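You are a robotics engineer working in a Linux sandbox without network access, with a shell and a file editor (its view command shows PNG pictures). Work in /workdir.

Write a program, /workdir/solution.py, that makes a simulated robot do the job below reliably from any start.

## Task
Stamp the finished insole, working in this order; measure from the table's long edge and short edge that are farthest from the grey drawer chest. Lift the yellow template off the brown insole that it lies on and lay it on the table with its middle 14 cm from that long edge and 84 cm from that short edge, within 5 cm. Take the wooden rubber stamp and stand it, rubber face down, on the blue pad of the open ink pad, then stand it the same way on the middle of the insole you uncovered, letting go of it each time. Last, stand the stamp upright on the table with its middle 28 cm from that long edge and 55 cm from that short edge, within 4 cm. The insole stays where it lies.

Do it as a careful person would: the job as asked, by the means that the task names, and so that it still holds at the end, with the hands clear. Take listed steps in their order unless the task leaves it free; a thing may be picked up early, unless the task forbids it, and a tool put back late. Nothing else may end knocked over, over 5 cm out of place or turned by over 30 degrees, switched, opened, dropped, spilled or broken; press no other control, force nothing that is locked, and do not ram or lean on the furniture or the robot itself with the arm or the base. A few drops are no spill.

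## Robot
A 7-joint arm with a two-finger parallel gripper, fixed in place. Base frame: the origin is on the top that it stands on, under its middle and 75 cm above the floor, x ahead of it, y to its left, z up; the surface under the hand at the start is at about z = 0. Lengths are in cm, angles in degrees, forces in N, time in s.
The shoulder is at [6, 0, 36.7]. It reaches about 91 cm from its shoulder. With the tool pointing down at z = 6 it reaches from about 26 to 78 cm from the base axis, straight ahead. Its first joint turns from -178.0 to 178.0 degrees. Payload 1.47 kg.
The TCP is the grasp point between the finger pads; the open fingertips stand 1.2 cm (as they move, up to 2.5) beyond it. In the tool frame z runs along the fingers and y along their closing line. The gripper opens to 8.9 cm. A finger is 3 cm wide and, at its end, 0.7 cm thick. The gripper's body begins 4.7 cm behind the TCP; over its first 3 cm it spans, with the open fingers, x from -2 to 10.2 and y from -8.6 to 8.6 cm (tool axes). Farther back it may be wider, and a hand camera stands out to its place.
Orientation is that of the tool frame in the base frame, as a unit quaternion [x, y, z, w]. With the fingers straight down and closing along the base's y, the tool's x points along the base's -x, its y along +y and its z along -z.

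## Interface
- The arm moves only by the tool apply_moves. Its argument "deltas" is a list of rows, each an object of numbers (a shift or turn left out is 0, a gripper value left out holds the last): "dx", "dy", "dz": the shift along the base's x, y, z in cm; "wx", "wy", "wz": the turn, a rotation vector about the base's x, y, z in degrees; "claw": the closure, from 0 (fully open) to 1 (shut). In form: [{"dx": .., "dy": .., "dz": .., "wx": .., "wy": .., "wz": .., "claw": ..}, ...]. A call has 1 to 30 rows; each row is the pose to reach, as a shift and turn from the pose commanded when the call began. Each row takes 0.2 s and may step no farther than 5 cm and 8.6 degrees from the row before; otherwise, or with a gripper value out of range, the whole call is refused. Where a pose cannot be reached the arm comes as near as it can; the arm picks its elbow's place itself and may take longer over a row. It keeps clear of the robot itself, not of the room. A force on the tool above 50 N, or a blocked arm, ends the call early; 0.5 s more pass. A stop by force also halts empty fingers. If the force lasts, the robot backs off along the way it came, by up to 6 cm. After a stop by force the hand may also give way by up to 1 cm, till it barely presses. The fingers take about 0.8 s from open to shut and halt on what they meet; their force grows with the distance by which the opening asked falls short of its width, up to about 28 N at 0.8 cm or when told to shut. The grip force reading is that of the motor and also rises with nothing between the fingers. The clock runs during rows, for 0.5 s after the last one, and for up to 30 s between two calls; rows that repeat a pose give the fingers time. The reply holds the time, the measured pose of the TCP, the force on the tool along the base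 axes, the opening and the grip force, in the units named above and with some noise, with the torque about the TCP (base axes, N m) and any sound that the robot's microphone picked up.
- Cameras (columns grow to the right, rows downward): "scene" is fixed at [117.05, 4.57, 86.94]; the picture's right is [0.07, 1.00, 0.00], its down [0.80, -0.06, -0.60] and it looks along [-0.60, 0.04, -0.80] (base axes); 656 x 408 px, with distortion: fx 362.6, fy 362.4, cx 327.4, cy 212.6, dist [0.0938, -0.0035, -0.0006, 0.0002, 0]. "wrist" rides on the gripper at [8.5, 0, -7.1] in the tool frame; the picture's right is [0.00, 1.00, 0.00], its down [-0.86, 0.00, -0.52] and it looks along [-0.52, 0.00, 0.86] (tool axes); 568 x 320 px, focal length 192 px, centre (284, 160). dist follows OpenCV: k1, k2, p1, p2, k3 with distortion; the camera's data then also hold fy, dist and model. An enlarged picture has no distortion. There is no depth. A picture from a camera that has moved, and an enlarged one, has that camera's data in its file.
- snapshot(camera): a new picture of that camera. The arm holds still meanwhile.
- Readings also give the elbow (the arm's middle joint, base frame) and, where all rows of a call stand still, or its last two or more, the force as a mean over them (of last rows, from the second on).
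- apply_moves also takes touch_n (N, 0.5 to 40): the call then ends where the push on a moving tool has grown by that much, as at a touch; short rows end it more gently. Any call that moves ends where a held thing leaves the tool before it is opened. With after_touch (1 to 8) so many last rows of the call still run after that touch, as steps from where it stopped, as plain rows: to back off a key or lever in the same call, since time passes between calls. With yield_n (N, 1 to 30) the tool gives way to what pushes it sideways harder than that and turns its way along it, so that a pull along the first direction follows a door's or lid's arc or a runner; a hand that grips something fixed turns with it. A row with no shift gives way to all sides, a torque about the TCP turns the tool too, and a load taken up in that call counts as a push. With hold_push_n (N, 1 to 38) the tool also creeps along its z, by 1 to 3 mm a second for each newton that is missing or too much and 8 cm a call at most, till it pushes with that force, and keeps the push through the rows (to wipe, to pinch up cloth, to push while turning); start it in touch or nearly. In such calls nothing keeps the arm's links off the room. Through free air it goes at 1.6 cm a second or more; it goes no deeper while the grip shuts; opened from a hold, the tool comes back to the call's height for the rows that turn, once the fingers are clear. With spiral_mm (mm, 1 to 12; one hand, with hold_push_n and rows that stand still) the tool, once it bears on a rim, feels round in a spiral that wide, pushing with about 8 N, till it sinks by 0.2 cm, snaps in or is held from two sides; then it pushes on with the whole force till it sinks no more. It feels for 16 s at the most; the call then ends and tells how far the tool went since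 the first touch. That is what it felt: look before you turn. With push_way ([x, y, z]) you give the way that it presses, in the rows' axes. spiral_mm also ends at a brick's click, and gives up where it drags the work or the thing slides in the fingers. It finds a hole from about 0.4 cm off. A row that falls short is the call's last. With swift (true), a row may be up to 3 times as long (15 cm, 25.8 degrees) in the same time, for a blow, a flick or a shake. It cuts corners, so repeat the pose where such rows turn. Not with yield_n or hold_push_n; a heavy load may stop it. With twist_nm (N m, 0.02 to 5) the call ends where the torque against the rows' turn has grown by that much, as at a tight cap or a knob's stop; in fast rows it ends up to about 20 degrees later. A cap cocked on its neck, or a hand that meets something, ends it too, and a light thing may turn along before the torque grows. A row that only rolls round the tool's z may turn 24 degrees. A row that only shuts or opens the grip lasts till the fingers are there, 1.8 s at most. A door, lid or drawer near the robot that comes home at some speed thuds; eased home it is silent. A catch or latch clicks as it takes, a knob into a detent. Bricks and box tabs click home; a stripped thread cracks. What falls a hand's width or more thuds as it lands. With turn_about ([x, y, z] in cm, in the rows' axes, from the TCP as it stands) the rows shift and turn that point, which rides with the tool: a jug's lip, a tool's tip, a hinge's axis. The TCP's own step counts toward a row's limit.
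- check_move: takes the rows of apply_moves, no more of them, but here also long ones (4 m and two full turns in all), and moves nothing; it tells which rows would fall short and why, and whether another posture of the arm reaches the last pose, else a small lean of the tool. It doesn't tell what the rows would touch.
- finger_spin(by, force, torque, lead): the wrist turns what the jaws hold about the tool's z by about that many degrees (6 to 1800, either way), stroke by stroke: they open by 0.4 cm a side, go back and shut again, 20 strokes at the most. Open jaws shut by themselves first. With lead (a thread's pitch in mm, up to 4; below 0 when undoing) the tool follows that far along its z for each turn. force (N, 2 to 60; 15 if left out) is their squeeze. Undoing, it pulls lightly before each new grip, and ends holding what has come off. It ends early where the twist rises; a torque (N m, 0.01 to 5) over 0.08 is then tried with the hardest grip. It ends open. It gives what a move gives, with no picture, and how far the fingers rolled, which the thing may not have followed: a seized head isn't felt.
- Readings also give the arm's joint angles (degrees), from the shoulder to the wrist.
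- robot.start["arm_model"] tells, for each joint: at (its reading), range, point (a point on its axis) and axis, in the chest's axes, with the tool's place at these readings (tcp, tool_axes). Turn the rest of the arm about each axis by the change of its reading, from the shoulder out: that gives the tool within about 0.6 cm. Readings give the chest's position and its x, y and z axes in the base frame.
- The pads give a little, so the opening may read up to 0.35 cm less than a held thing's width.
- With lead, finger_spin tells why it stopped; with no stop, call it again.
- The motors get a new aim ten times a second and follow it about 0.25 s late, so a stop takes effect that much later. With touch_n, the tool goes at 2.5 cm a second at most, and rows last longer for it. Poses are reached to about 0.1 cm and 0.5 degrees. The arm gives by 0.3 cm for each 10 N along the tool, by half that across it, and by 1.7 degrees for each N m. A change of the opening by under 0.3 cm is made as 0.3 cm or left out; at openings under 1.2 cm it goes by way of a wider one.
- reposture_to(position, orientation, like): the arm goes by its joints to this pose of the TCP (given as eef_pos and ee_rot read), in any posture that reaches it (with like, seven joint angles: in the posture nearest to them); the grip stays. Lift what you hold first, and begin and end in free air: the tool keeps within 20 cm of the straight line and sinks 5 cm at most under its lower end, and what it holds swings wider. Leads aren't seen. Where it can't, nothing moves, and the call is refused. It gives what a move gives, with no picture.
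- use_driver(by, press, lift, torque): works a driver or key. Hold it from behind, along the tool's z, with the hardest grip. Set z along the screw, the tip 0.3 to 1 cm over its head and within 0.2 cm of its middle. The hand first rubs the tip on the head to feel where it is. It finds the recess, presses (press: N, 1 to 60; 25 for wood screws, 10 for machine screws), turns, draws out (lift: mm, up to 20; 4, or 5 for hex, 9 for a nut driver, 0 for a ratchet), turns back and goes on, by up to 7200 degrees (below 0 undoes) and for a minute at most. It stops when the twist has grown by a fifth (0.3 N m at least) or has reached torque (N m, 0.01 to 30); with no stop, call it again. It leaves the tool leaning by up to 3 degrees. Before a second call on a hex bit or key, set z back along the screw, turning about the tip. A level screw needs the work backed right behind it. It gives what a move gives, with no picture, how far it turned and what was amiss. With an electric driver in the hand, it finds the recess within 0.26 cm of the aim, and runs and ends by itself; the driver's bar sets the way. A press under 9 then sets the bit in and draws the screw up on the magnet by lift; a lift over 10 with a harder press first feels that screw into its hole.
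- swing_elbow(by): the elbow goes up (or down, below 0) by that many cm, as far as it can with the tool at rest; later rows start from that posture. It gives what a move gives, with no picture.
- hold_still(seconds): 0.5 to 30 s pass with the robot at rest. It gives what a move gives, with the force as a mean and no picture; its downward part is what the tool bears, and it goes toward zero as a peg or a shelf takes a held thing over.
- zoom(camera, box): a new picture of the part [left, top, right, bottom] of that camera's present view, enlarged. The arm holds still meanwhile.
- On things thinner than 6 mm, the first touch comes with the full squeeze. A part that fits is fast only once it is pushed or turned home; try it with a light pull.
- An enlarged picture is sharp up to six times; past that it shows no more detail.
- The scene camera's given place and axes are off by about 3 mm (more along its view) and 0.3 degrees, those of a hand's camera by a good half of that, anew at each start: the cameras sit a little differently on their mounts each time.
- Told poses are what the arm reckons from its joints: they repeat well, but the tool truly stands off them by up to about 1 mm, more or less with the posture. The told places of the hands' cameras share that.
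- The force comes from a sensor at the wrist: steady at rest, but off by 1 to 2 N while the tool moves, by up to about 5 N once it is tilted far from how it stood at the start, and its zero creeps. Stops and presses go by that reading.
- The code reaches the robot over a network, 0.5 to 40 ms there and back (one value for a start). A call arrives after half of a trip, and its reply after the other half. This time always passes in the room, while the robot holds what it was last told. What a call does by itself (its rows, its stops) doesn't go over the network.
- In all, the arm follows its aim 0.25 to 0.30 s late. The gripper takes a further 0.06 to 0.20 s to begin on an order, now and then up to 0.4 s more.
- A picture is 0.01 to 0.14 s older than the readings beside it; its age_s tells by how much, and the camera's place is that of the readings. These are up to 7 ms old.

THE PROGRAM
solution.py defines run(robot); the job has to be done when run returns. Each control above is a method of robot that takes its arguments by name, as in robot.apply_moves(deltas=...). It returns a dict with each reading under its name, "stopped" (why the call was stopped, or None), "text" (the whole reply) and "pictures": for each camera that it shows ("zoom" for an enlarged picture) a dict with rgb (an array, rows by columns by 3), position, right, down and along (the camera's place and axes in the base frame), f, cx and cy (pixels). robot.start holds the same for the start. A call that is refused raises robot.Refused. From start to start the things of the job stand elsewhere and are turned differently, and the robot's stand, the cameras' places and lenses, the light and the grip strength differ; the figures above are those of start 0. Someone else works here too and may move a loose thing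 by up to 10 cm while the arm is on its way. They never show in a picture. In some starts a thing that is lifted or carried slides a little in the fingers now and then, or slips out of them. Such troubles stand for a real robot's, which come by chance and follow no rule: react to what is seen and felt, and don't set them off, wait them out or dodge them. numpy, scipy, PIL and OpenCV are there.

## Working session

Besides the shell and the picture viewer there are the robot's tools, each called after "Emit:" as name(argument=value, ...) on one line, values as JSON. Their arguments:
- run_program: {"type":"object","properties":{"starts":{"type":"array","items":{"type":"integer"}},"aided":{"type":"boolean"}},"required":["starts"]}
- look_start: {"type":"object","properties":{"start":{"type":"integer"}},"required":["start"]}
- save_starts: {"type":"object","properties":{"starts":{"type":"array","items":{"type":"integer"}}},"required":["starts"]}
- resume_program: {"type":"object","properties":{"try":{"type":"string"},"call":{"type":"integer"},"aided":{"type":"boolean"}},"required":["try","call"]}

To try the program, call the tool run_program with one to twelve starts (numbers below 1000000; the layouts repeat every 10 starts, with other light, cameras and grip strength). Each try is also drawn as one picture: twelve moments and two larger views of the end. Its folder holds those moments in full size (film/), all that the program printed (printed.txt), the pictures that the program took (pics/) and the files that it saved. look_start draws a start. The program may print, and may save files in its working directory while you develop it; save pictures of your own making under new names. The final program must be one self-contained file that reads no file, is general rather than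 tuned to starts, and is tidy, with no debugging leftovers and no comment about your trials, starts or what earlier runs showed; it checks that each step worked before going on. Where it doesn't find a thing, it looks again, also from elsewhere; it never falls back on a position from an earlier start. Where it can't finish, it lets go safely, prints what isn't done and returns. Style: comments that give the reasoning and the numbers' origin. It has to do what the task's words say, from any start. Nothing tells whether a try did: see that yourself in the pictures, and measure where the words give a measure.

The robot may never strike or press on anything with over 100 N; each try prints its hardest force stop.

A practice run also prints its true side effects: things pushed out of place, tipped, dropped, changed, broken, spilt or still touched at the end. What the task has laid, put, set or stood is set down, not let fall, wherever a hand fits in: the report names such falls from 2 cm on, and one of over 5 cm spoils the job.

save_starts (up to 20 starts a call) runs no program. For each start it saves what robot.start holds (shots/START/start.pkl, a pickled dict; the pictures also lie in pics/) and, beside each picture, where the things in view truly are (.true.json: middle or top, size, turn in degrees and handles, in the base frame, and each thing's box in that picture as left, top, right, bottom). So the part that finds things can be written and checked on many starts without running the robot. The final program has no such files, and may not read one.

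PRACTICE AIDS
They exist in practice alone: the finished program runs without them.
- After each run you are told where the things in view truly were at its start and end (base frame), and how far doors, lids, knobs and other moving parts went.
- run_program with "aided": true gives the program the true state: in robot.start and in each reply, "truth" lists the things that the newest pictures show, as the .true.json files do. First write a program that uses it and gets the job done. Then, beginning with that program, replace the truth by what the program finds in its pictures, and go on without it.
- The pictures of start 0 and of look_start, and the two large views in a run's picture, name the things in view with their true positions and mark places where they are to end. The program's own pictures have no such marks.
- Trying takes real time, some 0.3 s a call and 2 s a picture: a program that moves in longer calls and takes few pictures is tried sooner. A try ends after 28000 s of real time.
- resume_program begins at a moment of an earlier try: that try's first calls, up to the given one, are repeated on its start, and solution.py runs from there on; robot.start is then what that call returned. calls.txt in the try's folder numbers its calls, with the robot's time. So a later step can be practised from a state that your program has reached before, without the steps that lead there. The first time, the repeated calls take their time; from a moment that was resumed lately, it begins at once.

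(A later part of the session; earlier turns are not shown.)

Emit:
run_program(starts=[23,21,33,24,30], aided=true)

```text
start 23: the program ran to its end; ended at 390 s after 329 calls; force stops 0; side effects: ink pad was pushed out of place; picture: runs/019_start23/film.png
truly, at the start (base frame, cm): right marking template middle [42.6, 23.8, 1.0], turned -72.0 degrees; table front strip top [20.0, 21.5, 0.0], turned 180.0 degrees; rubber stamp middle [79.7, 19.1, 3.9], turned 31.0 degrees; ink pad top [49.0, -0.4, 1.4], turned 180.0 degrees; right insole middle [48.1, 19.0, 0.6], turned -90.0 degrees; table marking spot top [73.0, 10.0, 0.0], turned 180.0 degrees; marked left insole middle [30.4, -3.2, 5.5], turned 91.0 degrees; marked left insole middle [29.7, -3.9, 6.8], turned 87.0 degrees; marked left insole middle [29.4, -4.5, 7.4], turned 86.0 degrees; marked left insole middle [29.9, -4.5, 6.2], turned 87.0 degrees; marked left insole middle [30.9, -4.1, 4.3], turned 91.0 degrees; marked left insole middle [30.7, -4.6, 4.9], turned 90.0 degrees; marked left insole middle [32.4, -3.4, 1.8], turned 92.0 degrees; marked left insole middle [31.3, -5.0, 3.7], turned 93.0 degrees; marked left insole middle [31.7, -4.9, 2.5], turned 91.0 degrees; marked left insole middle [31.9, -5.5, 3.1], turned 93.0 degrees
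truly, at the end (base frame, cm): right marking template middle [30.8, 21.7, 0.5], turned -68.0 degrees; table front strip top [20.0, 21.5, 0.0], turned 180.0 degrees; rubber stamp middle [60.0, 6.6, 3.9], turned 81.0 degrees; ink pad top [44.6, -3.2, 1.4], turned -178.0 degrees; right insole middle [50.0, 21.2, 0.6], turned -96.0 degrees; table marking spot top [73.0, 10.0, 0.0], turned 180.0 degrees; wedge insole middle [72.7, -16.6, 13.6], turned 156.0 degrees; wedge insole middle [73.3, -15.8, 12.9], turned 158.0 degrees; wedge insole middle [73.9, -15.3, 12.1], turned 160.0 degrees; wedge insole middle [74.4, -14.3, 11.4], turned 163.0 degrees; wedge insole middle [75.0, -12.4, 9.9], turned 165.0 degrees; wedge insole middle [75.3, -10.9, 9.2], turned 167.0 degrees; wedge insole middle [75.1, -13.6, 10.7], turned 162.0 degrees; wedge insole middle [75.9, -10.0, 8.5], turned 167.0 degrees; wedge insole middle [75.6, -10.2, 7.8], turned 170.0 degrees; wedge insole middle [76.4, -9.4, 7.0], turned 169.0 degrees
The stamp slid in the fingers.
The stamp slipped out of the fingers.
The insole has moved.
The insole is stamped, and the template and the stamp are in their places.

start 21: the program ran to its end; ended at 219 s after 187 calls; force stops 0; side effects: none; picture: runs/019_start21/film.png
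truly, at the start (base frame, cm): right marking template middle [42.6, 23.8, 1.0], turned -72.0 degrees; table front strip top [20.0, 21.5, 0.0], turned 180.0 degrees; rubber stamp middle [69.7, 9.1, 3.9], turned -24.0 degrees; ink pad top [49.0, -0.4, 1.4], turned 180.0 degrees; right insole middle [48.1, 19.0, 0.6], turned -90.0 degrees; table marking spot top [73.0, 10.0, 0.0], turned 180.0 degrees; marked left insole middle [29.4, -4.5, 7.4], turned 86.0 degrees; marked left insole middle [29.7, -3.9, 6.8], turned 87.0 degrees; marked left insole middle [30.4, -3.2, 5.5], turned 91.0 degrees; ink pad middle [49.0, -4.0, 0.8], turned 180.0 degrees; marked left insole middle [29.9, -4.5, 6.2], turned 87.0 degrees; marked left insole middle [30.7, -4.6, 4.9], turned 90.0 degrees; marked left insole middle [30.9, -4.1, 4.3], turned 91.0 degrees; marked left insole middle [31.3, -5.0, 3.7], turned 93.0 degrees; marked left insole middle [32.4, -3.4, 1.8], turned 92.0 degrees; marked left insole middle [31.9, -5.5, 3.1], turned 93.0 degrees
truly, at the end (base frame, cm): right marking template middle [30.6, 20.6, 0.5], turned -42.0 degrees; table front strip top [20.0, 21.5, 0.0], turned 180.0 degrees; rubber stamp middle [59.7, 6.3, 3.9], turned 91.0 degrees; ink pad top [49.2, 0.5, 1.4], turned -178.0 degrees; right insole middle [48.1, 19.0, 0.6], turned -90.0 degrees; table marking spot top [73.0, 10.0, 0.0], turned 180.0 degrees; wedge insole middle [72.7, -16.6, 13.6], turned 156.0 degrees; wedge insole middle [73.3, -15.8, 12.9], turned 158.0 degrees; wedge insole middle [73.9, -15.3, 12.1], turned 160.0 degrees; wedge insole middle [74.4, -14.3, 11.4], turned 163.0 degrees; wedge insole middle [75.0, -12.4, 9.9], turned 165.0 degrees; wedge insole middle [75.3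, -10.9, 9.2], turned 167.0 degrees; wedge insole middle [75.1, -13.6, 10.7], turned 162.0 degrees; wedge insole middle [75.9, -10.0, 8.5], turned 167.0 degrees; wedge insole middle [75.6, -10.2, 7.8], turned 170.0 degrees; wedge insole middle [76.4, -9.4, 7.0], turned 169.0 degrees
The stamp slid in the fingers.
The stamp slid in the fingers.
The insole is stamped, and the template and the stamp are in their places.

start 33: the program ran to its end; ended at 264 s after 232 calls; force stops 0; side effects: none; picture: runs/019_start33/film.png
truly, at the start (base frame, cm): right marking template middle [42.5, 23.8, 1.0], turned -72.0 degrees; table front strip top [20.0, 21.5, 0.0], turned -180.0 degrees; rubber stamp middle [79.7, 19.1, 3.9], turned 31.0 degrees; ink pad top [49.0, -0.4, 1.4], turned -180.0 degrees; right insole middle [48.1, 19.0, 0.6], turned -90.0 degrees; table marking spot top [73.0, 10.0, 0.0], turned -180.0 degrees; marked left insole middle [29.7, -3.9, 6.8], turned 87.0 degrees; marked left insole middle [30.4, -3.2, 5.5], turned 91.0 degrees; marked left insole middle [29.4, -4.5, 7.4], turned 86.0 degrees; marked left insole middle [29.9, -4.5, 6.2], turned 87.0 degrees; marked left insole middle [30.9, -4.1, 4.3], turned 91.0 degrees; marked left insole middle [30.7, -4.6, 4.9], turned 90.0 degrees; marked left insole middle [32.4, -3.4, 1.8], turned 92.0 degrees; marked left insole middle [31.3, -5.0, 3.7], turned 93.0 degrees; marked left insole middle [31.7, -4.9, 2.5], turned 91.0 degrees; marked left insole middle [31.9, -5.5, 3.1], turned 93.0 degrees
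truly, at the end (base frame, cm): right marking template middle [30.6, 21.7, 0.5], turned -63.0 degrees; table front strip top [20.0, 21.5, 0.0], turned -180.0 degrees; rubber stamp middle [59.7, 6.6, 3.9], turned 101.0 degrees; ink pad top [49.2, -0.5, 1.4], turned 179.0 degrees; right insole middle [48.1, 19.0, 0.6], turned -90.0 degrees; table marking spot top [73.0, 10.0, 0.0], turned -180.0 degrees; wedge insole middle [72.8, -16.6, 13.6], turned 157.0 degrees; wedge insole middle [73.4, -15.8, 12.9], turned 158.0 degrees; wedge insole middle [74.0, -15.3, 12.1], turned 160.0 degrees; wedge insole middle [74.5, -14.3, 11.4], turned 163.0 degrees; wedge insole middle [75.0, -12.4, 9.9], turned 165.0 degrees; wedge insole middle [75.2, -13.6, 10.7], turned 162.0 degrees; wedge insole middle [75.3, -10.9, 9.2], turned 167.0 degrees; wedge insole middle [75.9, -10.0, 8.5], turned 167.0 degrees; wedge insole middle [75.6, -10.2, 7.8], turned 170.0 degrees; wedge insole middle [76.4, -9.4, 7.0], turned 169.0 degrees
The stamp slid in the fingers.
The stamp slid in the fingers.
The stamp slid in the fingers.
The stamp slipped out of the fingers.
The insole is stamped, and the template and the stamp are in their places.

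start 24: the program ran to its end; ended at 483 s after 404 calls; force stops 0; side effects: none; picture: runs/019_start24/film.png
truly, at the start (base frame, cm): right marking template middle [42.6, 23.8, 1.0], turned -72.0 degrees; table front strip top [20.0, 21.5, 0.0], turned 180.0 degrees; rubber stamp middle [77.1, 7.7, 3.9], turned 1.0 degrees; ink pad top [45.8, -3.1, 1.4], turned -96.0 degrees; right insole middle [48.1, 19.0, 0.6], turned -90.0 degrees; table marking spot top [73.0, 10.0, 0.0], turned 180.0 degrees; pen middle [65.8, 27.6, 0.5], turned -153.0 degrees; ink pad middle [49.4, -3.4, 0.8], turned -96.0 degrees; marked left insole middle [30.4, -3.2, 5.5], turned 91.0 degrees; marked left insole middle [29.7, -3.9, 6.8], turned 87.0 degrees; marked left insole middle [29.4, -4.5, 7.4], turned 86.0 degrees; marked left insole middle [29.9, -4.5, 6.2], turned 87.0 degrees; marked left insole middle [30.9, -4.1, 4.3], turned 91.0 degrees; marked left insole middle [30.7, -4.6, 4.9], turned 90.0 degrees; marked left insole middle [32.4, -3.4, 1.8], turned 92.0 degrees; marked left insole middle [31.3, -5.0, 3.7], turned 93.0 degrees
truly, at the end (base frame, cm): right marking template middle [30.5, 21.6, 0.5], turned -73.0 degrees; table front strip top [20.0, 21.5, 0.0], turned 180.0 degrees; rubber stamp middle [59.5, 6.6, 3.9], turned -81.0 degrees; ink pad top [45.7, -3.6, 1.4], turned -98.0 degrees; right insole middle [48.1, 19.0, 0.6], turned -90.0 degrees; table marking spot top [73.0, 10.0, 0.0], turned 180.0 degrees; wedge insole middle [72.7, -16.6, 13.6], turned 156.0 degrees; wedge insole middle [73.3, -15.8, 12.9], turned 158.0 degrees; wedge insole middle [73.9, -15.3, 12.1], turned 160.0 degrees; wedge insole middle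 [74.4, -14.3, 11.4], turned 163.0 degrees; wedge insole middle [75.0, -12.4, 9.9], turned 165.0 degrees; wedge insole middle [75.3, -10.9, 9.2], turned 167.0 degrees; wedge insole middle [75.1, -13.6, 10.7], turned 162.0 degrees; wedge insole middle [75.9, -10.0, 8.5], turned 167.0 degrees; wedge insole middle [75.6, -10.2, 7.8], turned 170.0 degrees; wedge insole middle [76.4, -9.4, 7.0], turned 169.0 degrees
The template slid in the fingers.
The template slid in the fingers.
The template slid in the fingers.
The template slipped out of the fingers.
The template slid in the fingers.
The template slipped out of the fingers.
The template slid in the fingers.
The template slipped out of the fingers.
The stamp slid in the fingers.
The ink pad has moved.
The stamp slid in the fingers.
The stamp slipped out of the fingers.
The insole is stamped, and the template and the stamp are in their places.

start 30: the program ran to its end; ended at 467 s after 359 calls; force stops 0; side effects: none; picture: runs/019_start30/film.png
truly, at the start (base frame, cm): right marking template middle [42.5, 23.8, 1.0], turned -72.0 degrees; table front strip top [20.0, 21.5, 0.0], turned -180.0 degrees; rubber stamp middle [70.4, 17.8, 3.9], turned -56.0 degrees; ink pad top [56.6, -5.4, 1.4], turned 82.0 degrees; right insole middle [48.1, 19.0, 0.6], turned -90.0 degrees; table marking spot top [73.0, 10.0, 0.0], turned -180.0 degrees; marked left insole middle [29.7, -3.9, 6.8], turned 87.0 degrees; marked left insole middle [29.4, -4.5, 7.4], turned 86.0 degrees; marked left insole middle [30.4, -3.2, 5.5], turned 91.0 degrees; marked left insole middle [29.9, -4.5, 6.2], turned 87.0 degrees; marked left insole middle [30.7, -4.6, 4.9], turned 90.0 degrees; marked left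 insole middle [30.9, -4.1, 4.3], turned 91.0 degrees; marked left insole middle [31.3, -5.0, 3.7], turned 93.0 degrees; marked left insole middle [32.4, -3.4, 1.8], turned 92.0 degrees; marked left insole middle [31.9, -5.5, 3.1], turned 93.0 degrees; marked left insole middle [31.7, -4.9, 2.5], turned 91.0 degrees
truly, at the end (base frame, cm): right marking template middle [30.8, 20.6, 0.5], turned -52.0 degrees; table front strip top [20.0, 21.5, 0.0], turned -180.0 degrees; rubber stamp middle [59.8, 6.7, 3.9], turned 95.0 degrees; ink pad top [56.6, -5.6, 1.4], turned 81.0 degrees; right insole middle [51.8, 18.1, 0.6], turned -92.0 degrees; table marking spot top [73.0, 10.0, 0.0], turned -180.0 degrees; wedge insole middle [72.8, -16.6, 13.6], turned 157.0 degrees; wedge insole middle [73.4, -15.8, 12.9], turned 158.0 degrees; wedge insole middle [74.0, -15.3, 12.1], turned 160.0 degrees; wedge insole middle [74.5, -14.3, 11.4], turned 163.0 degrees; wedge insole middle [75.0, -12.4, 9.9], turned 165.0 degrees; wedge insole middle [75.3, -10.9, 9.2], turned 167.0 degrees; wedge insole middle [75.2, -13.6, 10.7], turned 162.0 degrees; wedge insole middle [75.9, -10.0, 8.5], turned 167.0 degrees; wedge insole middle [75.6, -10.2, 7.8], turned 170.0 degrees; wedge insole middle [76.4, -9.4, 7.0], turned 169.0 degrees
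The template slipped out of the fingers.
The stamp slid in the fingers.
The stamp slid in the fingers.
The stamp slipped out of the fingers.
The insole has moved.
The stamp slipped out of the fingers.
The insole has moved.
The stamp slid in the fingers.
The stamp slid in the fingers.
The stamp slipped out of the fingers.
The insole is stamped, and the template and the stamp are in their places.
```

```bash
cd /workdir && ls && ls runs | tail -8 && python3 sc.py runs/019_* && wc -l src/*.py
```

```text
aided.py
cam.py
cl.sh
clean.py
dv.py
exp1.py
kin.py
lg.sh
mk.sh
mont.py
mv.py
pics
pk.py
runs
sc.py
shots
sm.sh
solution.py
src
src_bak_015
start0
t_amb.py
t_blue.py
t_cal.py
t_cal2.py
t_cal3.py
t_col.py
t_f.py
t_fit.py
t_fit2.py
t_h2.py
t_hm.py
t_lab.py
t_map.py
t_one.py
t_plan.py
t_prof.py
t_rel.py
t_roll.py
t_s2.py
t_s3.py
t_sc.py
t_sl2.py
t_slide.py
t_srch.py
t_top.py
t_tpl.py
t_w.py
t_w2.py
t_wb.py
t_wood.py
v0.py
view
018_start29
018_start32
018_start33
019_start21
019_start23
019_start24
019_start30
019_start33
019_start21 tpl 0.6 F4 Ey[ -3 -13] PAD(0.1 z5.3 t0) <<drop  pad>> <<drop  pad>> <<slide pad>> stamp slid in the INS(0.4 z4.6 t4) <<drop  insole>> stamp slid in the END(0.8 z3.9 t0)
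019_start23 tpl 0.7 F6 Ey[ -2 -20] <<drop  pad>> #82 stamp tilt 20 #84 pad_top moved 1.3 #86 pad_top moved 3.7 <<drop  pad>> PAD(0.4 z5.3 t0) <<drop  pad>> #147 t insole moved 2.9 stamp slid in the <<drop  pad>> #153 stamp tilt 88 stamp slipped out insole has moved. #224 er stamp fell 1.8 INS(0.1 z4.6 t4) END(0.4 z3.9 t0)
019_start24 tpl 0.8 F3 Ey[ -3 -12] template slid in template slid in template slid in template slipped template slid in template slipped template slid in template slipped <<drop  insole>> stamp slid in the ink pad has moved PAD(0.4 z5.3 t0) <<drop  pad>> stamp slid in the <<drop  pad>> #304 stamp tilt 24 stamp slipped out INS(0.4 z4.6 t4) END(0.6 z3.9 t0)
019_start30 tpl 0.4 F6 Ey[ -2 -14] template slipped <<drop  pad>> stamp slid in the <<slide pad>> stamp slid in the <<drop  pad>> #113 stamp tilt 101 stamp slipped out #135 t insole moved 1.5 insole has moved. stamp slipped out #163 t insole moved 2.0 insole has moved. #181 t insole moved 1.3 #197 t insole moved 1.7 stamp slid in the PAD(0.2 z5.3 t0) stamp slid in the <<slide insole>> stamp slipped out INS(0.5 z4.6 t4) END(0.4 z3.9 t0)
019_start33 tpl 0.8 F3 Ey[-2 -8] <<drop  pad>> stamp slid in the <<drop  pad>> stamp slid in the PAD(0.6 z5.3 t0) <<drop  pad>> stamp slid in the #158 stamp tilt 16 <<drop  pad>> stamp slipped out INS(0.6 z4.6 t4) END(0.5 z3.9 t0)
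  429 src/a_vis.py
  111 src/b_map.py
  554 src/c_job.py
    1 src/cases.py
   52 src/dev.py
   29 src/dev_inj.py
   17 src/dev_top.py
 1193 total
```

```bash
cd /workdir && cat src/c_job.py
```

```text
# ---------------------------------------------------------------- the arm

def tool(position, yaw, lean=0.0):
    """A hand pose with level jaws.  The camera looks toward `yaw`; `lean` tips the fingers that way."""
    return frame(position, yaw, 180 - lean)


def wrist_turn(pose):
    """The hand's yaw against the arm's own direction: 180 is the middle of the last joint's range."""
    return (heading(pose[:, 1]) - 90 - heading(pose[:3, 3] - SHOULDER)) % 360


def hand_yaw(pose):
    """The hand's yaw, counted so that turning from one to another never meets the wrist's stop."""
    return heading(pose[:3, 3] - SHOULDER) + wrist_turn(pose)


def between(a, b, pace, turn):
    """Hand poses on the way from a to b, at most `pace` cm and `turn` degrees apart; b is the last."""
    yaw_a, yaw_b = hand_yaw(a), hand_yaw(b)
    rest = frame(yaw=-yaw_a) @ a
    lean = turn_between(rest, frame(yaw=-yaw_b) @ b)
    shift = b[:3, 3] - a[:3, 3]
    count = int(max(np.linalg.norm(shift) / pace, (abs(yaw_b - yaw_a) + np.linalg.norm(lean)) / turn)) + 1
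    poses = []
    for share in np.arange(1, count + 1) / count:
        pose = frame(a[:3, 3] + share * shift, yaw_a + share * (yaw_b - yaw_a))
        pose[:3, :3] = pose[:3, :3] @ Rotation.from_rotvec(share * lean, degrees=True).as_matrix() @ rest[:3, :3]
        poses.append(pose)
    return poses


def strain(pose):
    """A cost for hand poses near the end of the arm's reach or of its last joint's range."""
    # From the arm's model: joint 6 is 7.6 cm off the tool's axis, and upper arm and forearm
    # stretch to 65 cm.
    wrist = placed(pose, WRIST) - SHOULDER
    along = wrist @ pose[:3, 2]
    stretch = np.hypot(along, np.linalg.norm(wrist - along * pose[:3, 2]) - 7.6)
    return (2 * max(stretch - 62, 0) + 0.2 * max(abs(wrist_turn(pose) - 180) - 140, 0)
            + 0.02 * (180 - tilt(pose)))


def hand_points(opening):
    """Points on the outside of the hand, in the tool frame: fingertips, knuckles, camera, wrist."""
    half = opening / 2
    return np.vstack([box([-1.5, 1.5], [-half - 0.7, half + 0.7], [finger_reach(opening)]),
                      box([-2, 2], [-half - 4.2, half + 4.2], [-4.7]),
                      box([5, 10.2], [-3, 0, 3], [-4.7]),
                      box([-5, 0, 5], [-5, 0, 5], [-12, -18]),
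                      box([-11, 0, 11], [-11, 0, 11], WRIST[2:])])


def backed(pose, by):
    return shifted(pose, -by * pose[:3, 2])


class Hand:
    """The robot's controls in terms of poses."""

    def __init__(self, robot):
        self.robot = robot
        self.mount_error = np.zeros(6)
        self.read(robot.start)

    def read(self, reply):
        self.pose = frame(reply['eef_pos'])
        self.pose[:3, :3] = Rotation.from_quat(reply['ee_rot']).as_matrix()
        self.opening, self.squeeze = reply['grip_width'], reply['grip_force']
        self.elbow, self.stopped = np.array(reply['elbow']), reply['stopped'] or ''

    def rows(self, poses):
        return [dict(zip(('dx', 'dy', 'dz', 'wx', 'wy', 'wz'),
                         map(float, [*(pose - self.pose)[:3, 3], *turn_between(self.pose, pose)])))
                for pose in poses]

    def way(self, goals, pace, turn):
        return [pose for a, b in zip([self.pose, *goals], goals) for pose in between(a, b, pace, turn)]

    def move(self, *goals, pace=4.0, turn=7.0, **options):
        """Go through these poses by `pace` cm a row; tells whether the hand got to the last."""
        poses = self.way(goals, pace, turn)
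        size = 30 if options else 8                 # a touch needs one call; else the elbow is watched
        for first in range(0, len(poses), size):
            part = poses[first:first + size]
            self.read(self.robot.apply_moves(deltas=self.rows(part), **options))
            if (self.stopped or np.linalg.norm((part[-1] - self.pose)[:3, 3]) > 0.7
                    or np.linalg.norm(turn_between(self.pose, part[-1])) > 4):
                return False
            if not options:
                self.raise_elbow()
        return True

    def raise_elbow(self):
        """Left to itself the elbow wanders out sideways, where it could meet a lamp or a post."""
        sideways = direction(heading(placed(self.pose, WRIST) - SHOULDER) + 90)
        if abs((self.elbow - SHOULDER) @ sideways) > 10:
            self.read(self.robot.swing_elbow(by=20))

    def overhead(self, goal):
        """The way to a pose over the top of everything."""
        return [shifted(pose, [0, 0, max(TRAVEL_HEIGHT - pose[2, 3], 0)]) for pose in (self.pose, goal)] + [goal]

    def travel(self, goal):
        """Go over the top, anew from a plain posture if need be, and come down feeling for a touch."""
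        if not self.move(*self.overhead(goal)[:2]):
            self.home()
            if not self.move(*self.overhead(goal)[:2]):
                return False
        return goal[2, 3] >= TRAVEL_HEIGHT or self.move(goal, pace=1, touch_n=6)

    def can_reach(self, goals):
        try:
            return 'fall short' not in self.robot.check_move(deltas=self.rows(self.way(goals, 100, 60)))['text']
        except self.robot.Refused:                  # too long a way to be checked, or to be worth going
            return False

    def jaws(self, opening):
        """Open to this width; 0 shuts them with full force."""
        self.read(self.robot.apply_moves(deltas=[{'claw': float(np.clip(1 - opening / 8.9, 0, 1))}]))

    def home(self):
        """Rise, and take a plain posture: elbow up, wrist in the middle of its range."""
        self.move(shifted(self.pose, [0, 0, max(34 - self.pose[2, 3], 0)]))
        goal = tool([45, 10, 38], 100)
        try:
            self.read(self.robot.reposture_to(
                position=goal[:3, 3].tolist(), orientation=Rotation.from_matrix(goal[:3, :3]).as_quat().tolist(),
                like=[13, -12, 0, 122, 0, 68, 93]))
        except self.robot.Refused:
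            self.move(goal)

    def look(self):
        picture = self.robot.snapshot(camera='wrist')['pictures']['wrist']
        return View(picture, self.pose, self.opening, self.mount_error)


# ---------------------------------------------------------------- grips

def template_grips(pose):
    """(cost, hand pose) for gripping the template from outside by the two lugs at its heel.

    The plate is too thin to hold by its edges.  The hand takes on the template's tilt, so that one
    finger reaches down to the low lug while the other clears the insole.  The fingertips end 0.2 cm
    over the lugs' feet, and the jaws lie flush with the longer lug, which is 4 degrees askew.  With
    the camera over the plate, a slide is easier to see.
    """
    place = [6.2, 0.25, 0.2 + finger_reach(6.8)]
    return [(0, pose @ tool(place, -4)), (5, pose @ tool(place, 176))]


def stamp_grips(pose):
    """(cost, hand pose) for gripping the stamp by its knob, which is round: any yaw will do."""
    knob = placed(pose, [0, 0, 6.55])
    if tilt(pose) < 15:
        # Deep in the jaws, so that the knob is still between them if it slides down to the table.
        return [(0, backed(tool(knob, yaw, lean), -0.4))
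                for yaw in range(0, 360, 20) for lean in (0, -15, -30, -45)]
    # A fallen stamp is gripped across its handle; if it lies on end, the raised end of its block will do too.
    spots = [knob] + [end for end in placed(pose, box([-1.8, 1.8], [0], [1.1])) if end[2] > 4]
    grips = []
    for spot, side, lean in itertools.product(spots, (0, 180), range(-65, 41, 15)):
        hand = tool(spot, heading(pose[:, 2]) + side, lean)
        if hand[:3, 2] @ pose[:3, 2] < 0.65:        # leaning over the block by 40 degrees at most
            # Near the table only the low corners of the fingertips take hold; they stay 0.2 cm off it.
            grips.append((0, hand if spot[2] > 4 else hand @ frame([-0.6 * np.sign(lean), 0, -1.8])))
    return grips


# grips:   how a thing can be gripped
# opening: of the jaws on the way in
# width:   what the shut jaws should find
# height:  of its underside on the way: low, so that a slip is only a short fall.  The template clears
#          the insole by 2.7 cm; the stamp clears the pad's rim by 1.6 cm, as much as it can slide unseen
# play:    how far its outline may seem to move in a firm hold, as the light on it changes
Handling = namedtuple('Handling', 'grips opening width height play')
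HANDLING = {'template': Handling(template_grips, 8.9, 6.9, 3.5, 0.4),
            'stamp': Handling(stamp_grips, 6.2, 2.55, 3.2, 0.6)}


# ---------------------------------------------------------------- the job

class Job:
    # (TCP, yaw, lean): from above, with both edges in view; then slanted, for the heights of things.
    SURVEY = [([60, 8, 45], 100, -15), ([48, -4, 34], 160, -25), ([70, 18, 27], 265, 10), ([38, 18, 27], 290, 10)]
    SWEEP = [(50 * direction(angle) + [0, 0, 42], angle + 180, -25) for angle in (45, 20, -5, -30)]

    def __init__(self, robot):
        self.hand = Hand(robot)
        self.clutter = Clutter()
        self.template, self.stamp, self.pad = make_template(), make_stamp(), make_pad()
        self.insole = self.corner = self.uncovered = self.template_goal = None
        self.holding = False

    # ---- looking

    def views_from(self, stations):
        views = []
        for position, yaw, lean in stations:
            self.hand.travel(tool(position, yaw, lean))
            views.append(self.hand.look())
            self.clutter.carve(views[-1])
        return views

    def views_of(self, place, yaw, height=TRAVEL_HEIGHT):
        """Two pictures from either side of a place.  At this lean the camera is 6.4 cm behind the TCP."""
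        spots = [place[:2] + (6.4 * direction(yaw) + side * direction(yaw + 90))[:2] for side in (-11, 11)]
        # Within the arm's reach, and not so near its base that it has to fold up.
        spots = [np.clip(np.linalg.norm(spot), 40, 78) * direction(heading(spot))[:2] for spot in spots]
        spots.sort(key=lambda spot: np.linalg.norm(spot - self.hand.pose[:2, 3]))
        return self.views_from(([*spot, height], yaw, -15) for spot in spots)

    def on_table(self, points):
        return (placed(np.linalg.inv(self.corner), points)[..., :2] < 0).all(-1)

    def in_reach(self, place):
        return self.on_table(place) and 20 < np.linalg.norm(place[:2]) < 97

    def place(self, distances):
        return placed(self.corner, [-distances[0], -distances[1], 0])

    def survey(self):
        self.hand.jaws(8.9)
        self.hand.home()
        views = self.views_from(self.SURVEY)
        self.hand.mount_error = calibrate(views)
        self.corner = find_corner(views)
        if self.corner is None:
            views += self.views_from(self.SWEEP)
            self.corner = find_corner(views)
        if self.corner is None:
            raise GiveUp("the table's edges were not found")
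        for thing in (self.template, self.stamp, self.pad):
            thing.pose, match = thing.search(views, self.in_reach)
            if match < 0.6:
                self.seek(thing)
        self.uncovered = self.template.centre()
        self.template_goal = self.clear_place_for_template()

    def seek(self, thing):
        """Look over the whole table for a thing that is not where it was thought to be."""
        for stations in (self.SWEEP, self.SURVEY):
            pose, match = thing.search(self.views_from(stations), self.in_reach)
            if match > 0.55:
                thing.pose = pose
                return
        raise GiveUp(f'the {thing.name} was not found')

    def update(self, thing, views):
        """Fit a thing where it was, else wherever else these views show it; tells whether they do."""
        pose, match = thing.fit(views, thing.pose)
        if match < 0.8:
            last = thing.centre()
            pose, match = thing.search(views, lambda place: np.linalg.norm(place - last) < 20, [(pose, match)])
        if match > 0.6:
            thing.pose = pose
        return match > 0.6

    def find(self, thing):
        """Measure a thing closely, wherever it is by now; gives the views."""
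        for _ in range(4):
            aim = thing.centre()
            yaw = heading(aim - SHOULDER) + 180
            if thing is self.template:              # from both of its sides, which shows its roll
                yaw += wrap(heading(thing.pose[:, 0]) - yaw, 180)
            views = self.views_of(aim, yaw)
            if not self.update(thing, views):
                self.seek(thing)
            elif np.linalg.norm(thing.centre() - aim) < 6:
                return views
        raise GiveUp(f'the {thing.name} could not be measured')

    def find_insole(self):
        yaw = heading(self.uncovered - SHOULDER) + 180
        for stations in ([(self.uncovered + 6.4 * direction(yaw) + [0, 0, 28], yaw, -15)], self.SWEEP, self.SURVEY):
            for view in self.views_from(stations):
                self.insole = measure_insole(view, self.uncovered)
                if self.insole:
                    self.clutter.exempt(self.insole)
                    return
        raise GiveUp('the uncovered insole was not found')

    # ---- planning

    def room(self, thing):
        """For each cell, how far it is from the table's edge and from everything but this thing."""
        taken = (self.clutter.height > 0) | ~self.on_table(self.clutter.cells[:, :, 0])
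        for other in (self.template, self.stamp, self.insole):
            if other and other is not thing:
                taken |= self.clutter.footprint(other)
        # The pad's open lid lies along one of its long sides.
        local = placed(np.linalg.inv(self.pad.pose), self.clutter.cells[:, :, 0])
        taken |= (abs(local[..., :2]) < [5.5, 10.8]).all(-1)
        # The stamp's last place stays empty until its turn has come.
        taken |= np.linalg.norm(self.clutter.cells[:, :, 0] - self.place(STAMP_PLACE), axis=2) < 3.5
        return ndimage.distance_transform_edt(~taken)

    def clear_place_for_template(self):
        """The task leaves its yaw free: turn it, and shift it by a little, to lie clear of everything."""
        room, yaw = self.room(self.template), heading(self.template.pose[:, 0])
        options = []
        for turn, dx, dy in itertools.product(range(-90, 91, 5), (-1, 0, 1), (-1, 0, 1)):
            pose = frame(self.place(TEMPLATE_PLACE) + [dx, dy, 0], yaw + turn)
            crowding = np.maximum(3 - room[self.clutter.index(placed(pose, self.template.points))], 0)
            options.append((0.1 * (crowding ** 2).sum() + 0.02 * abs(turn) + 0.3 * np.hypot(dx, dy), pose))
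        return min(options, key=lambda option: option[0])[1]

    def righting_goals(self):
        """Poses for a fallen stamp on the roomiest bare table nearby: upright, or at least easier to right."""
        cells, pose = self.clutter.cells[:, :, 0], self.stamp.pose
        merit = (np.minimum(self.room(self.stamp), 8) - 0.15 * np.linalg.norm(cells - self.stamp.centre(), axis=2)
                 - 0.3 * np.maximum(abs(np.linalg.norm(cells, axis=2) - 58) - 12, 0))
        spot = cells[np.unravel_index(merit.argmax(), merit.shape)]
        lying = frame(yaw=-heading(pose[:, 2])) @ pose
        # One that lay on its end is turned by a quarter turn only; from there it rocks onto its face.
        poses = [frame(yaw=yaw, pitch=-min(tilt(pose), 95)) @ lying for yaw in range(0, 360, 20)]
        if tilt(pose) > 80:
            # The hand that rights it comes from the knob's side, so the knob should not point away.
            poses += [frame(yaw=heading(-spot) + yaw) @ lying for yaw in range(-90, 91, 30)]
        return [self.stamp.resting(pose, spot, 0) for pose in poses]

    def route(self, thing, start, held, goal):
        """(cost, hand poses) for a load: up, then level in 4 cm steps, bowing out round what is in the way."""
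        handling, end = HANDLING[thing.name], goal @ np.linalg.inv(held)
        straight = [shifted(pose, [0, 0, handling.height - thing.lowest(pose @ held)])
                    for pose in (start, *between(start, end, 4.0, 25))]
        points = np.vstack([hand_points(handling.width), placed(held, thing.points[::4])])
        sideways = direction(heading((end - start)[:3, 3]) + 90)
        options = []
        for bow in (0, -3, 3, -6, 6, -9, 9):
            poses = [shifted(pose, bow * np.sin(angle) * sideways)
                     for pose, angle in zip(straight, np.linspace(0, np.pi, len(straight)))]
            costs = [self.clutter.risk(placed(pose, points)) + strain(pose) for pose in poses]
            options.append((max(costs) + np.mean(costs) + 0.1 * abs(bow), poses))
        return min(options, key=lambda option: option[0])

    def plan(self, thing, goals):
        """The grip and the goal that keep the hand farthest from trouble, as far as the arm can do them."""
        handling = HANDLING[thing.name]
        points = hand_points(handling.opening)
        self.clutter.update(beside=self.stamp if thing is self.template else self.template)

        def unease(pose):
            return strain(pose) + sum(self.clutter.risk(placed(at, points)) for at in (pose, backed(pose, 6)))

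        pairs = []
        for cost, grip in handling.grips(thing.pose):
            held, options = np.linalg.inv(grip) @ thing.pose, []
            cost += unease(grip) + 0.002 * abs(wrist_turn(grip) - 180)
            for goal in goals:
                end = goal @ np.linalg.inv(held)
                more = unease(end) + 0.004 * abs(hand_yaw(end) - hand_yaw(grip))
                # A goal that leaves it lying costs a further grip.
                options.append((cost + more + 5 * (tilt(goal) > 45), grip, held, goal))
            pairs += sorted(options, key=lambda pair: pair[0])[:3]
        plans = []
        for cost, grip, held, goal in sorted(pairs, key=lambda pair: pair[0])[:25]:
            more, poses = self.route(thing, grip, held, goal)
            plans.append((cost + more, grip, goal, [grip, *poses, goal @ np.linalg.inv(held)]))
        for _, grip, goal, poses in sorted(plans, key=lambda plan: plan[0]):
            if self.hand.can_reach(self.hand.overhead(backed(grip, 6)) + poses):
                return grip, goal
        return None, None

    # ---- handling

    def take(self, thing, grip, views):
        """Close in on a thing and grip it; tells whether the jaws hold it as meant."""
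        hand, handling = self.hand, HANDLING[thing.name]
        hand.jaws(handling.opening)
        if not hand.travel(backed(grip, 6)):
            return False
        # A last look: someone may have moved it since.  If not, this close view refines its place.
        view = hand.look()
        if thing.match([view], thing.pose) < 0.55:
            return False
        nudge = thing.centre(thing.fit([*views, view], thing.pose)[0]) - thing.centre()
        grip, thing.pose = shifted(grip, nudge), shifted(thing.pose, nudge)
        hand.move(backed(grip, 5.5), grip, pace=0.5, touch_n=4)
        if np.linalg.norm((grip - hand.pose)[:3, 3]) > 0.6:
            return False
        hand.jaws(0)
        # The jaws have centred it along their closing line.
        line = grip[:3, 1]
        thing.pose = shifted(thing.pose, ((hand.pose - grip)[:3, 3] @ line) * line)
        self.holding = abs(hand.opening - handling.width) < 0.45
        return self.holding

    def carry(self, thing, goal, target):
        """Carry the held thing to the goal, which goes with the target, and lower it; False if it fell.

        After a mishap it only goes on to the first bare place on its way, to be gripped anew.
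        """
        start, yaw, until = thing.centre(), heading(goal[:, 0]), None

        def may_rest(pose):
            return (np.linalg.norm(([start, thing.centre(goal)] - thing.centre(pose))[:, :2], axis=1).min() < 1
                    or self.room(thing)[self.clutter.index(placed(pose, thing.points))].min() > 1)

        for _ in range(3):
            outcome = self.convey(thing, goal, until)
            if target:
                goal = frame(target.centre(), yaw + wrap(heading(target.pose[:, 0]) - yaw, 180))
            if outcome != 'mishap' or may_rest(thing.pose):
                break
            # However low it hangs by now, it touches something no higher than the pad's rim (1.6 cm).
            thing.pose, until = thing.resting(thing.pose, thing.centre(), 0.8), may_rest
        return outcome != 'fell'

    def convey(self, thing, goal, until):
        """Lift the held thing, move it step by step while all is well, and lower it till it touches."""
        hand, handling = self.hand, HANDLING[thing.name]
        held, width = np.linalg.inv(hand.pose) @ thing.pose, hand.opening
        hold, outcome = Hold(thing, hand.look(), hand.pose), 'mishap'

        def lost():
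            return hand.opening < width - 1.5 or 'left the tool' in hand.stopped

        _, poses = self.route(thing, hand.pose, held, goal)
        thing.base = 0.0
        for pose in poses:
            if not hand.move(pose, pace=1.2, turn=5) or lost():
                break
            view = hand.look()
            if pose is poses[0] and thing is self.template:
                width = hand.opening                # its lugs settle in the jaws as it comes free
            # A firm hold keeps the opening within 0.06 cm, and squeezes with 18 N or more.
            if hold.slide(view) > handling.play or abs(hand.opening - width) > 0.1 or hand.squeeze < 10:
                print(f'The {thing.name} slid in the fingers.')
                break
            # Someone may move the pad or the insole, and so would a stamp that has slid down unseen.
            view.hide(hold.outline)
            if thing is self.stamp and (self.has_moved(self.pad, view) or self.has_moved(self.insole, view)):
                break
            if until and until(hand.pose @ held):
                break
        else:
            outcome, thing.base = 'arrived', thing.lowest(goal)
        if not lost():
            self.lower(thing.lowest(hand.pose @ held))
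        thing.pose = hand.pose @ held
        if lost():
            print(f'The {thing.name} slipped out of the fingers.')
            return 'fell'
        return outcome

    def has_moved(self, flat, view):
        """Whether this view clearly shows the pad or insole somewhere else; if so, its pose is renewed."""
        last, stayed = flat.centre(), flat.match([view], flat.pose)
        # From farther off the low camera sees it too aslant to tell.
        if np.linalg.norm((last - self.hand.pose[:3, 3])[:2]) > 15:
            return False
        if stayed > 0.7 or not flat.windows([view], flat.pose):
            return False
        pose, match = flat.search([view], lambda place: np.linalg.norm(place - last) < 15)
        if match < max(0.7, stayed + 0.2):
            return False
        print(f'The {flat.name} has moved.')
        flat.pose = pose
        return True

    def lower(self, height):
        """Go down slowly till the load touches; twice, since a moving sensor may feel a false touch."""
        bottom = shifted(self.hand.pose, [0, 0, -height - 1])
        for _ in range(2):
            self.hand.move(bottom, pace=0.3, touch_n=3)
            if 'left the tool' in self.hand.stopped:
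                return

    def let_go(self, opening):
        self.hand.jaws(opening)
        self.holding = False
        self.hand.move(backed(self.hand.pose, 6), pace=2)

    def bring(self, thing, goals, target=None):
        """Put a thing at one of the goals, which are given in the target's frame if there is one.

        Each round begins with a close look, so the step ends only when the thing is seen standing
        there by itself, and a slip, a miss or someone else's doing just makes for another round.
        A thing that fell is taken again and set down, even if it fell in the right place.
        """
        fell = False
        for tries_left in range(TRIES, -1, -1):
            views = self.find(thing)
            if target and np.linalg.norm(thing.centre() - target.centre()) < 15 and not self.update(target, views):
                self.find(target)
                views = self.find(thing)
            options = [target.pose @ goal for goal in goals] if target else goals
            # No point of it more than 1.7 cm off: the stamp's face is then within the pad's felt.
            if min(thing.gap(thing.pose, goal) for goal in options) < 1.7 and not (fell and tries_left):
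                return
            if not tries_left:
                break
            fallen = thing is self.stamp and tilt(thing.pose) >= 15
            grip, goal = self.plan(thing, self.righting_goals() if fallen else options)
            if grip is None:
                self.hand.home()
                continue
            if self.take(thing, grip, views):
                fell = not self.carry(thing, goal, None if fallen else target)
            self.let_go(HANDLING[thing.name].opening)
        raise GiveUp(f'the {thing.name} could not be put in its place')

    # ---- the steps of the task

    def lay_template(self):
        self.bring(self.template, [self.template_goal])

    def stand_stamp_on(self, target):
        """Lengthwise, so that the whole face bears on it."""
        self.bring(self.stamp, [frame(yaw=0), frame(yaw=180)], target)

    def stand_stamp_away(self):
        self.bring(self.stamp, [frame(self.place(STAMP_PLACE), yaw) for yaw in range(0, 360, 20)])

    def look_over(self):
        """A last look from high above, and a remedy if someone has moved one of the two things."""
        for _ in range(3):
            views = self.views_from(self.SURVEY[:1])
            if self.template.match(views, self.template.pose) < 0.6:
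                self.lay_template()
            elif self.stamp.match(views, self.stamp.pose) < 0.5:
                self.stand_stamp_away()
            else:
                return

    def stop_safely(self):
        if self.holding:
            self.lower(4.5)
            self.let_go(8.9)
        self.hand.move(self.hand.overhead(self.hand.pose)[0])


def run(robot):
    job = Job(robot)
    steps = [
        ('find the table and the things', job.survey),
        ('lay the template aside', job.lay_template),
        ('find the uncovered insole', job.find_insole),
        ('stand the stamp on the ink pad', lambda: job.stand_stamp_on(job.pad)),
        ('stand the stamp on the insole', lambda: job.stand_stamp_on(job.insole)),
        ('stand the stamp on the table', job.stand_stamp_away),
        ('see that template and stamp are still in their places', job.look_over),
    ]
    try:
        while steps:
            steps[0][1]()
            steps.pop(0)
        print('The insole is stamped, and the template and the stamp are in their places.')
    except (GiveUp, robot.Refused) as reason:
        print(f'Stopped: {reason}.  Not done:', '; '.join(name for name, _ in steps))
        job.stop_safely()
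```

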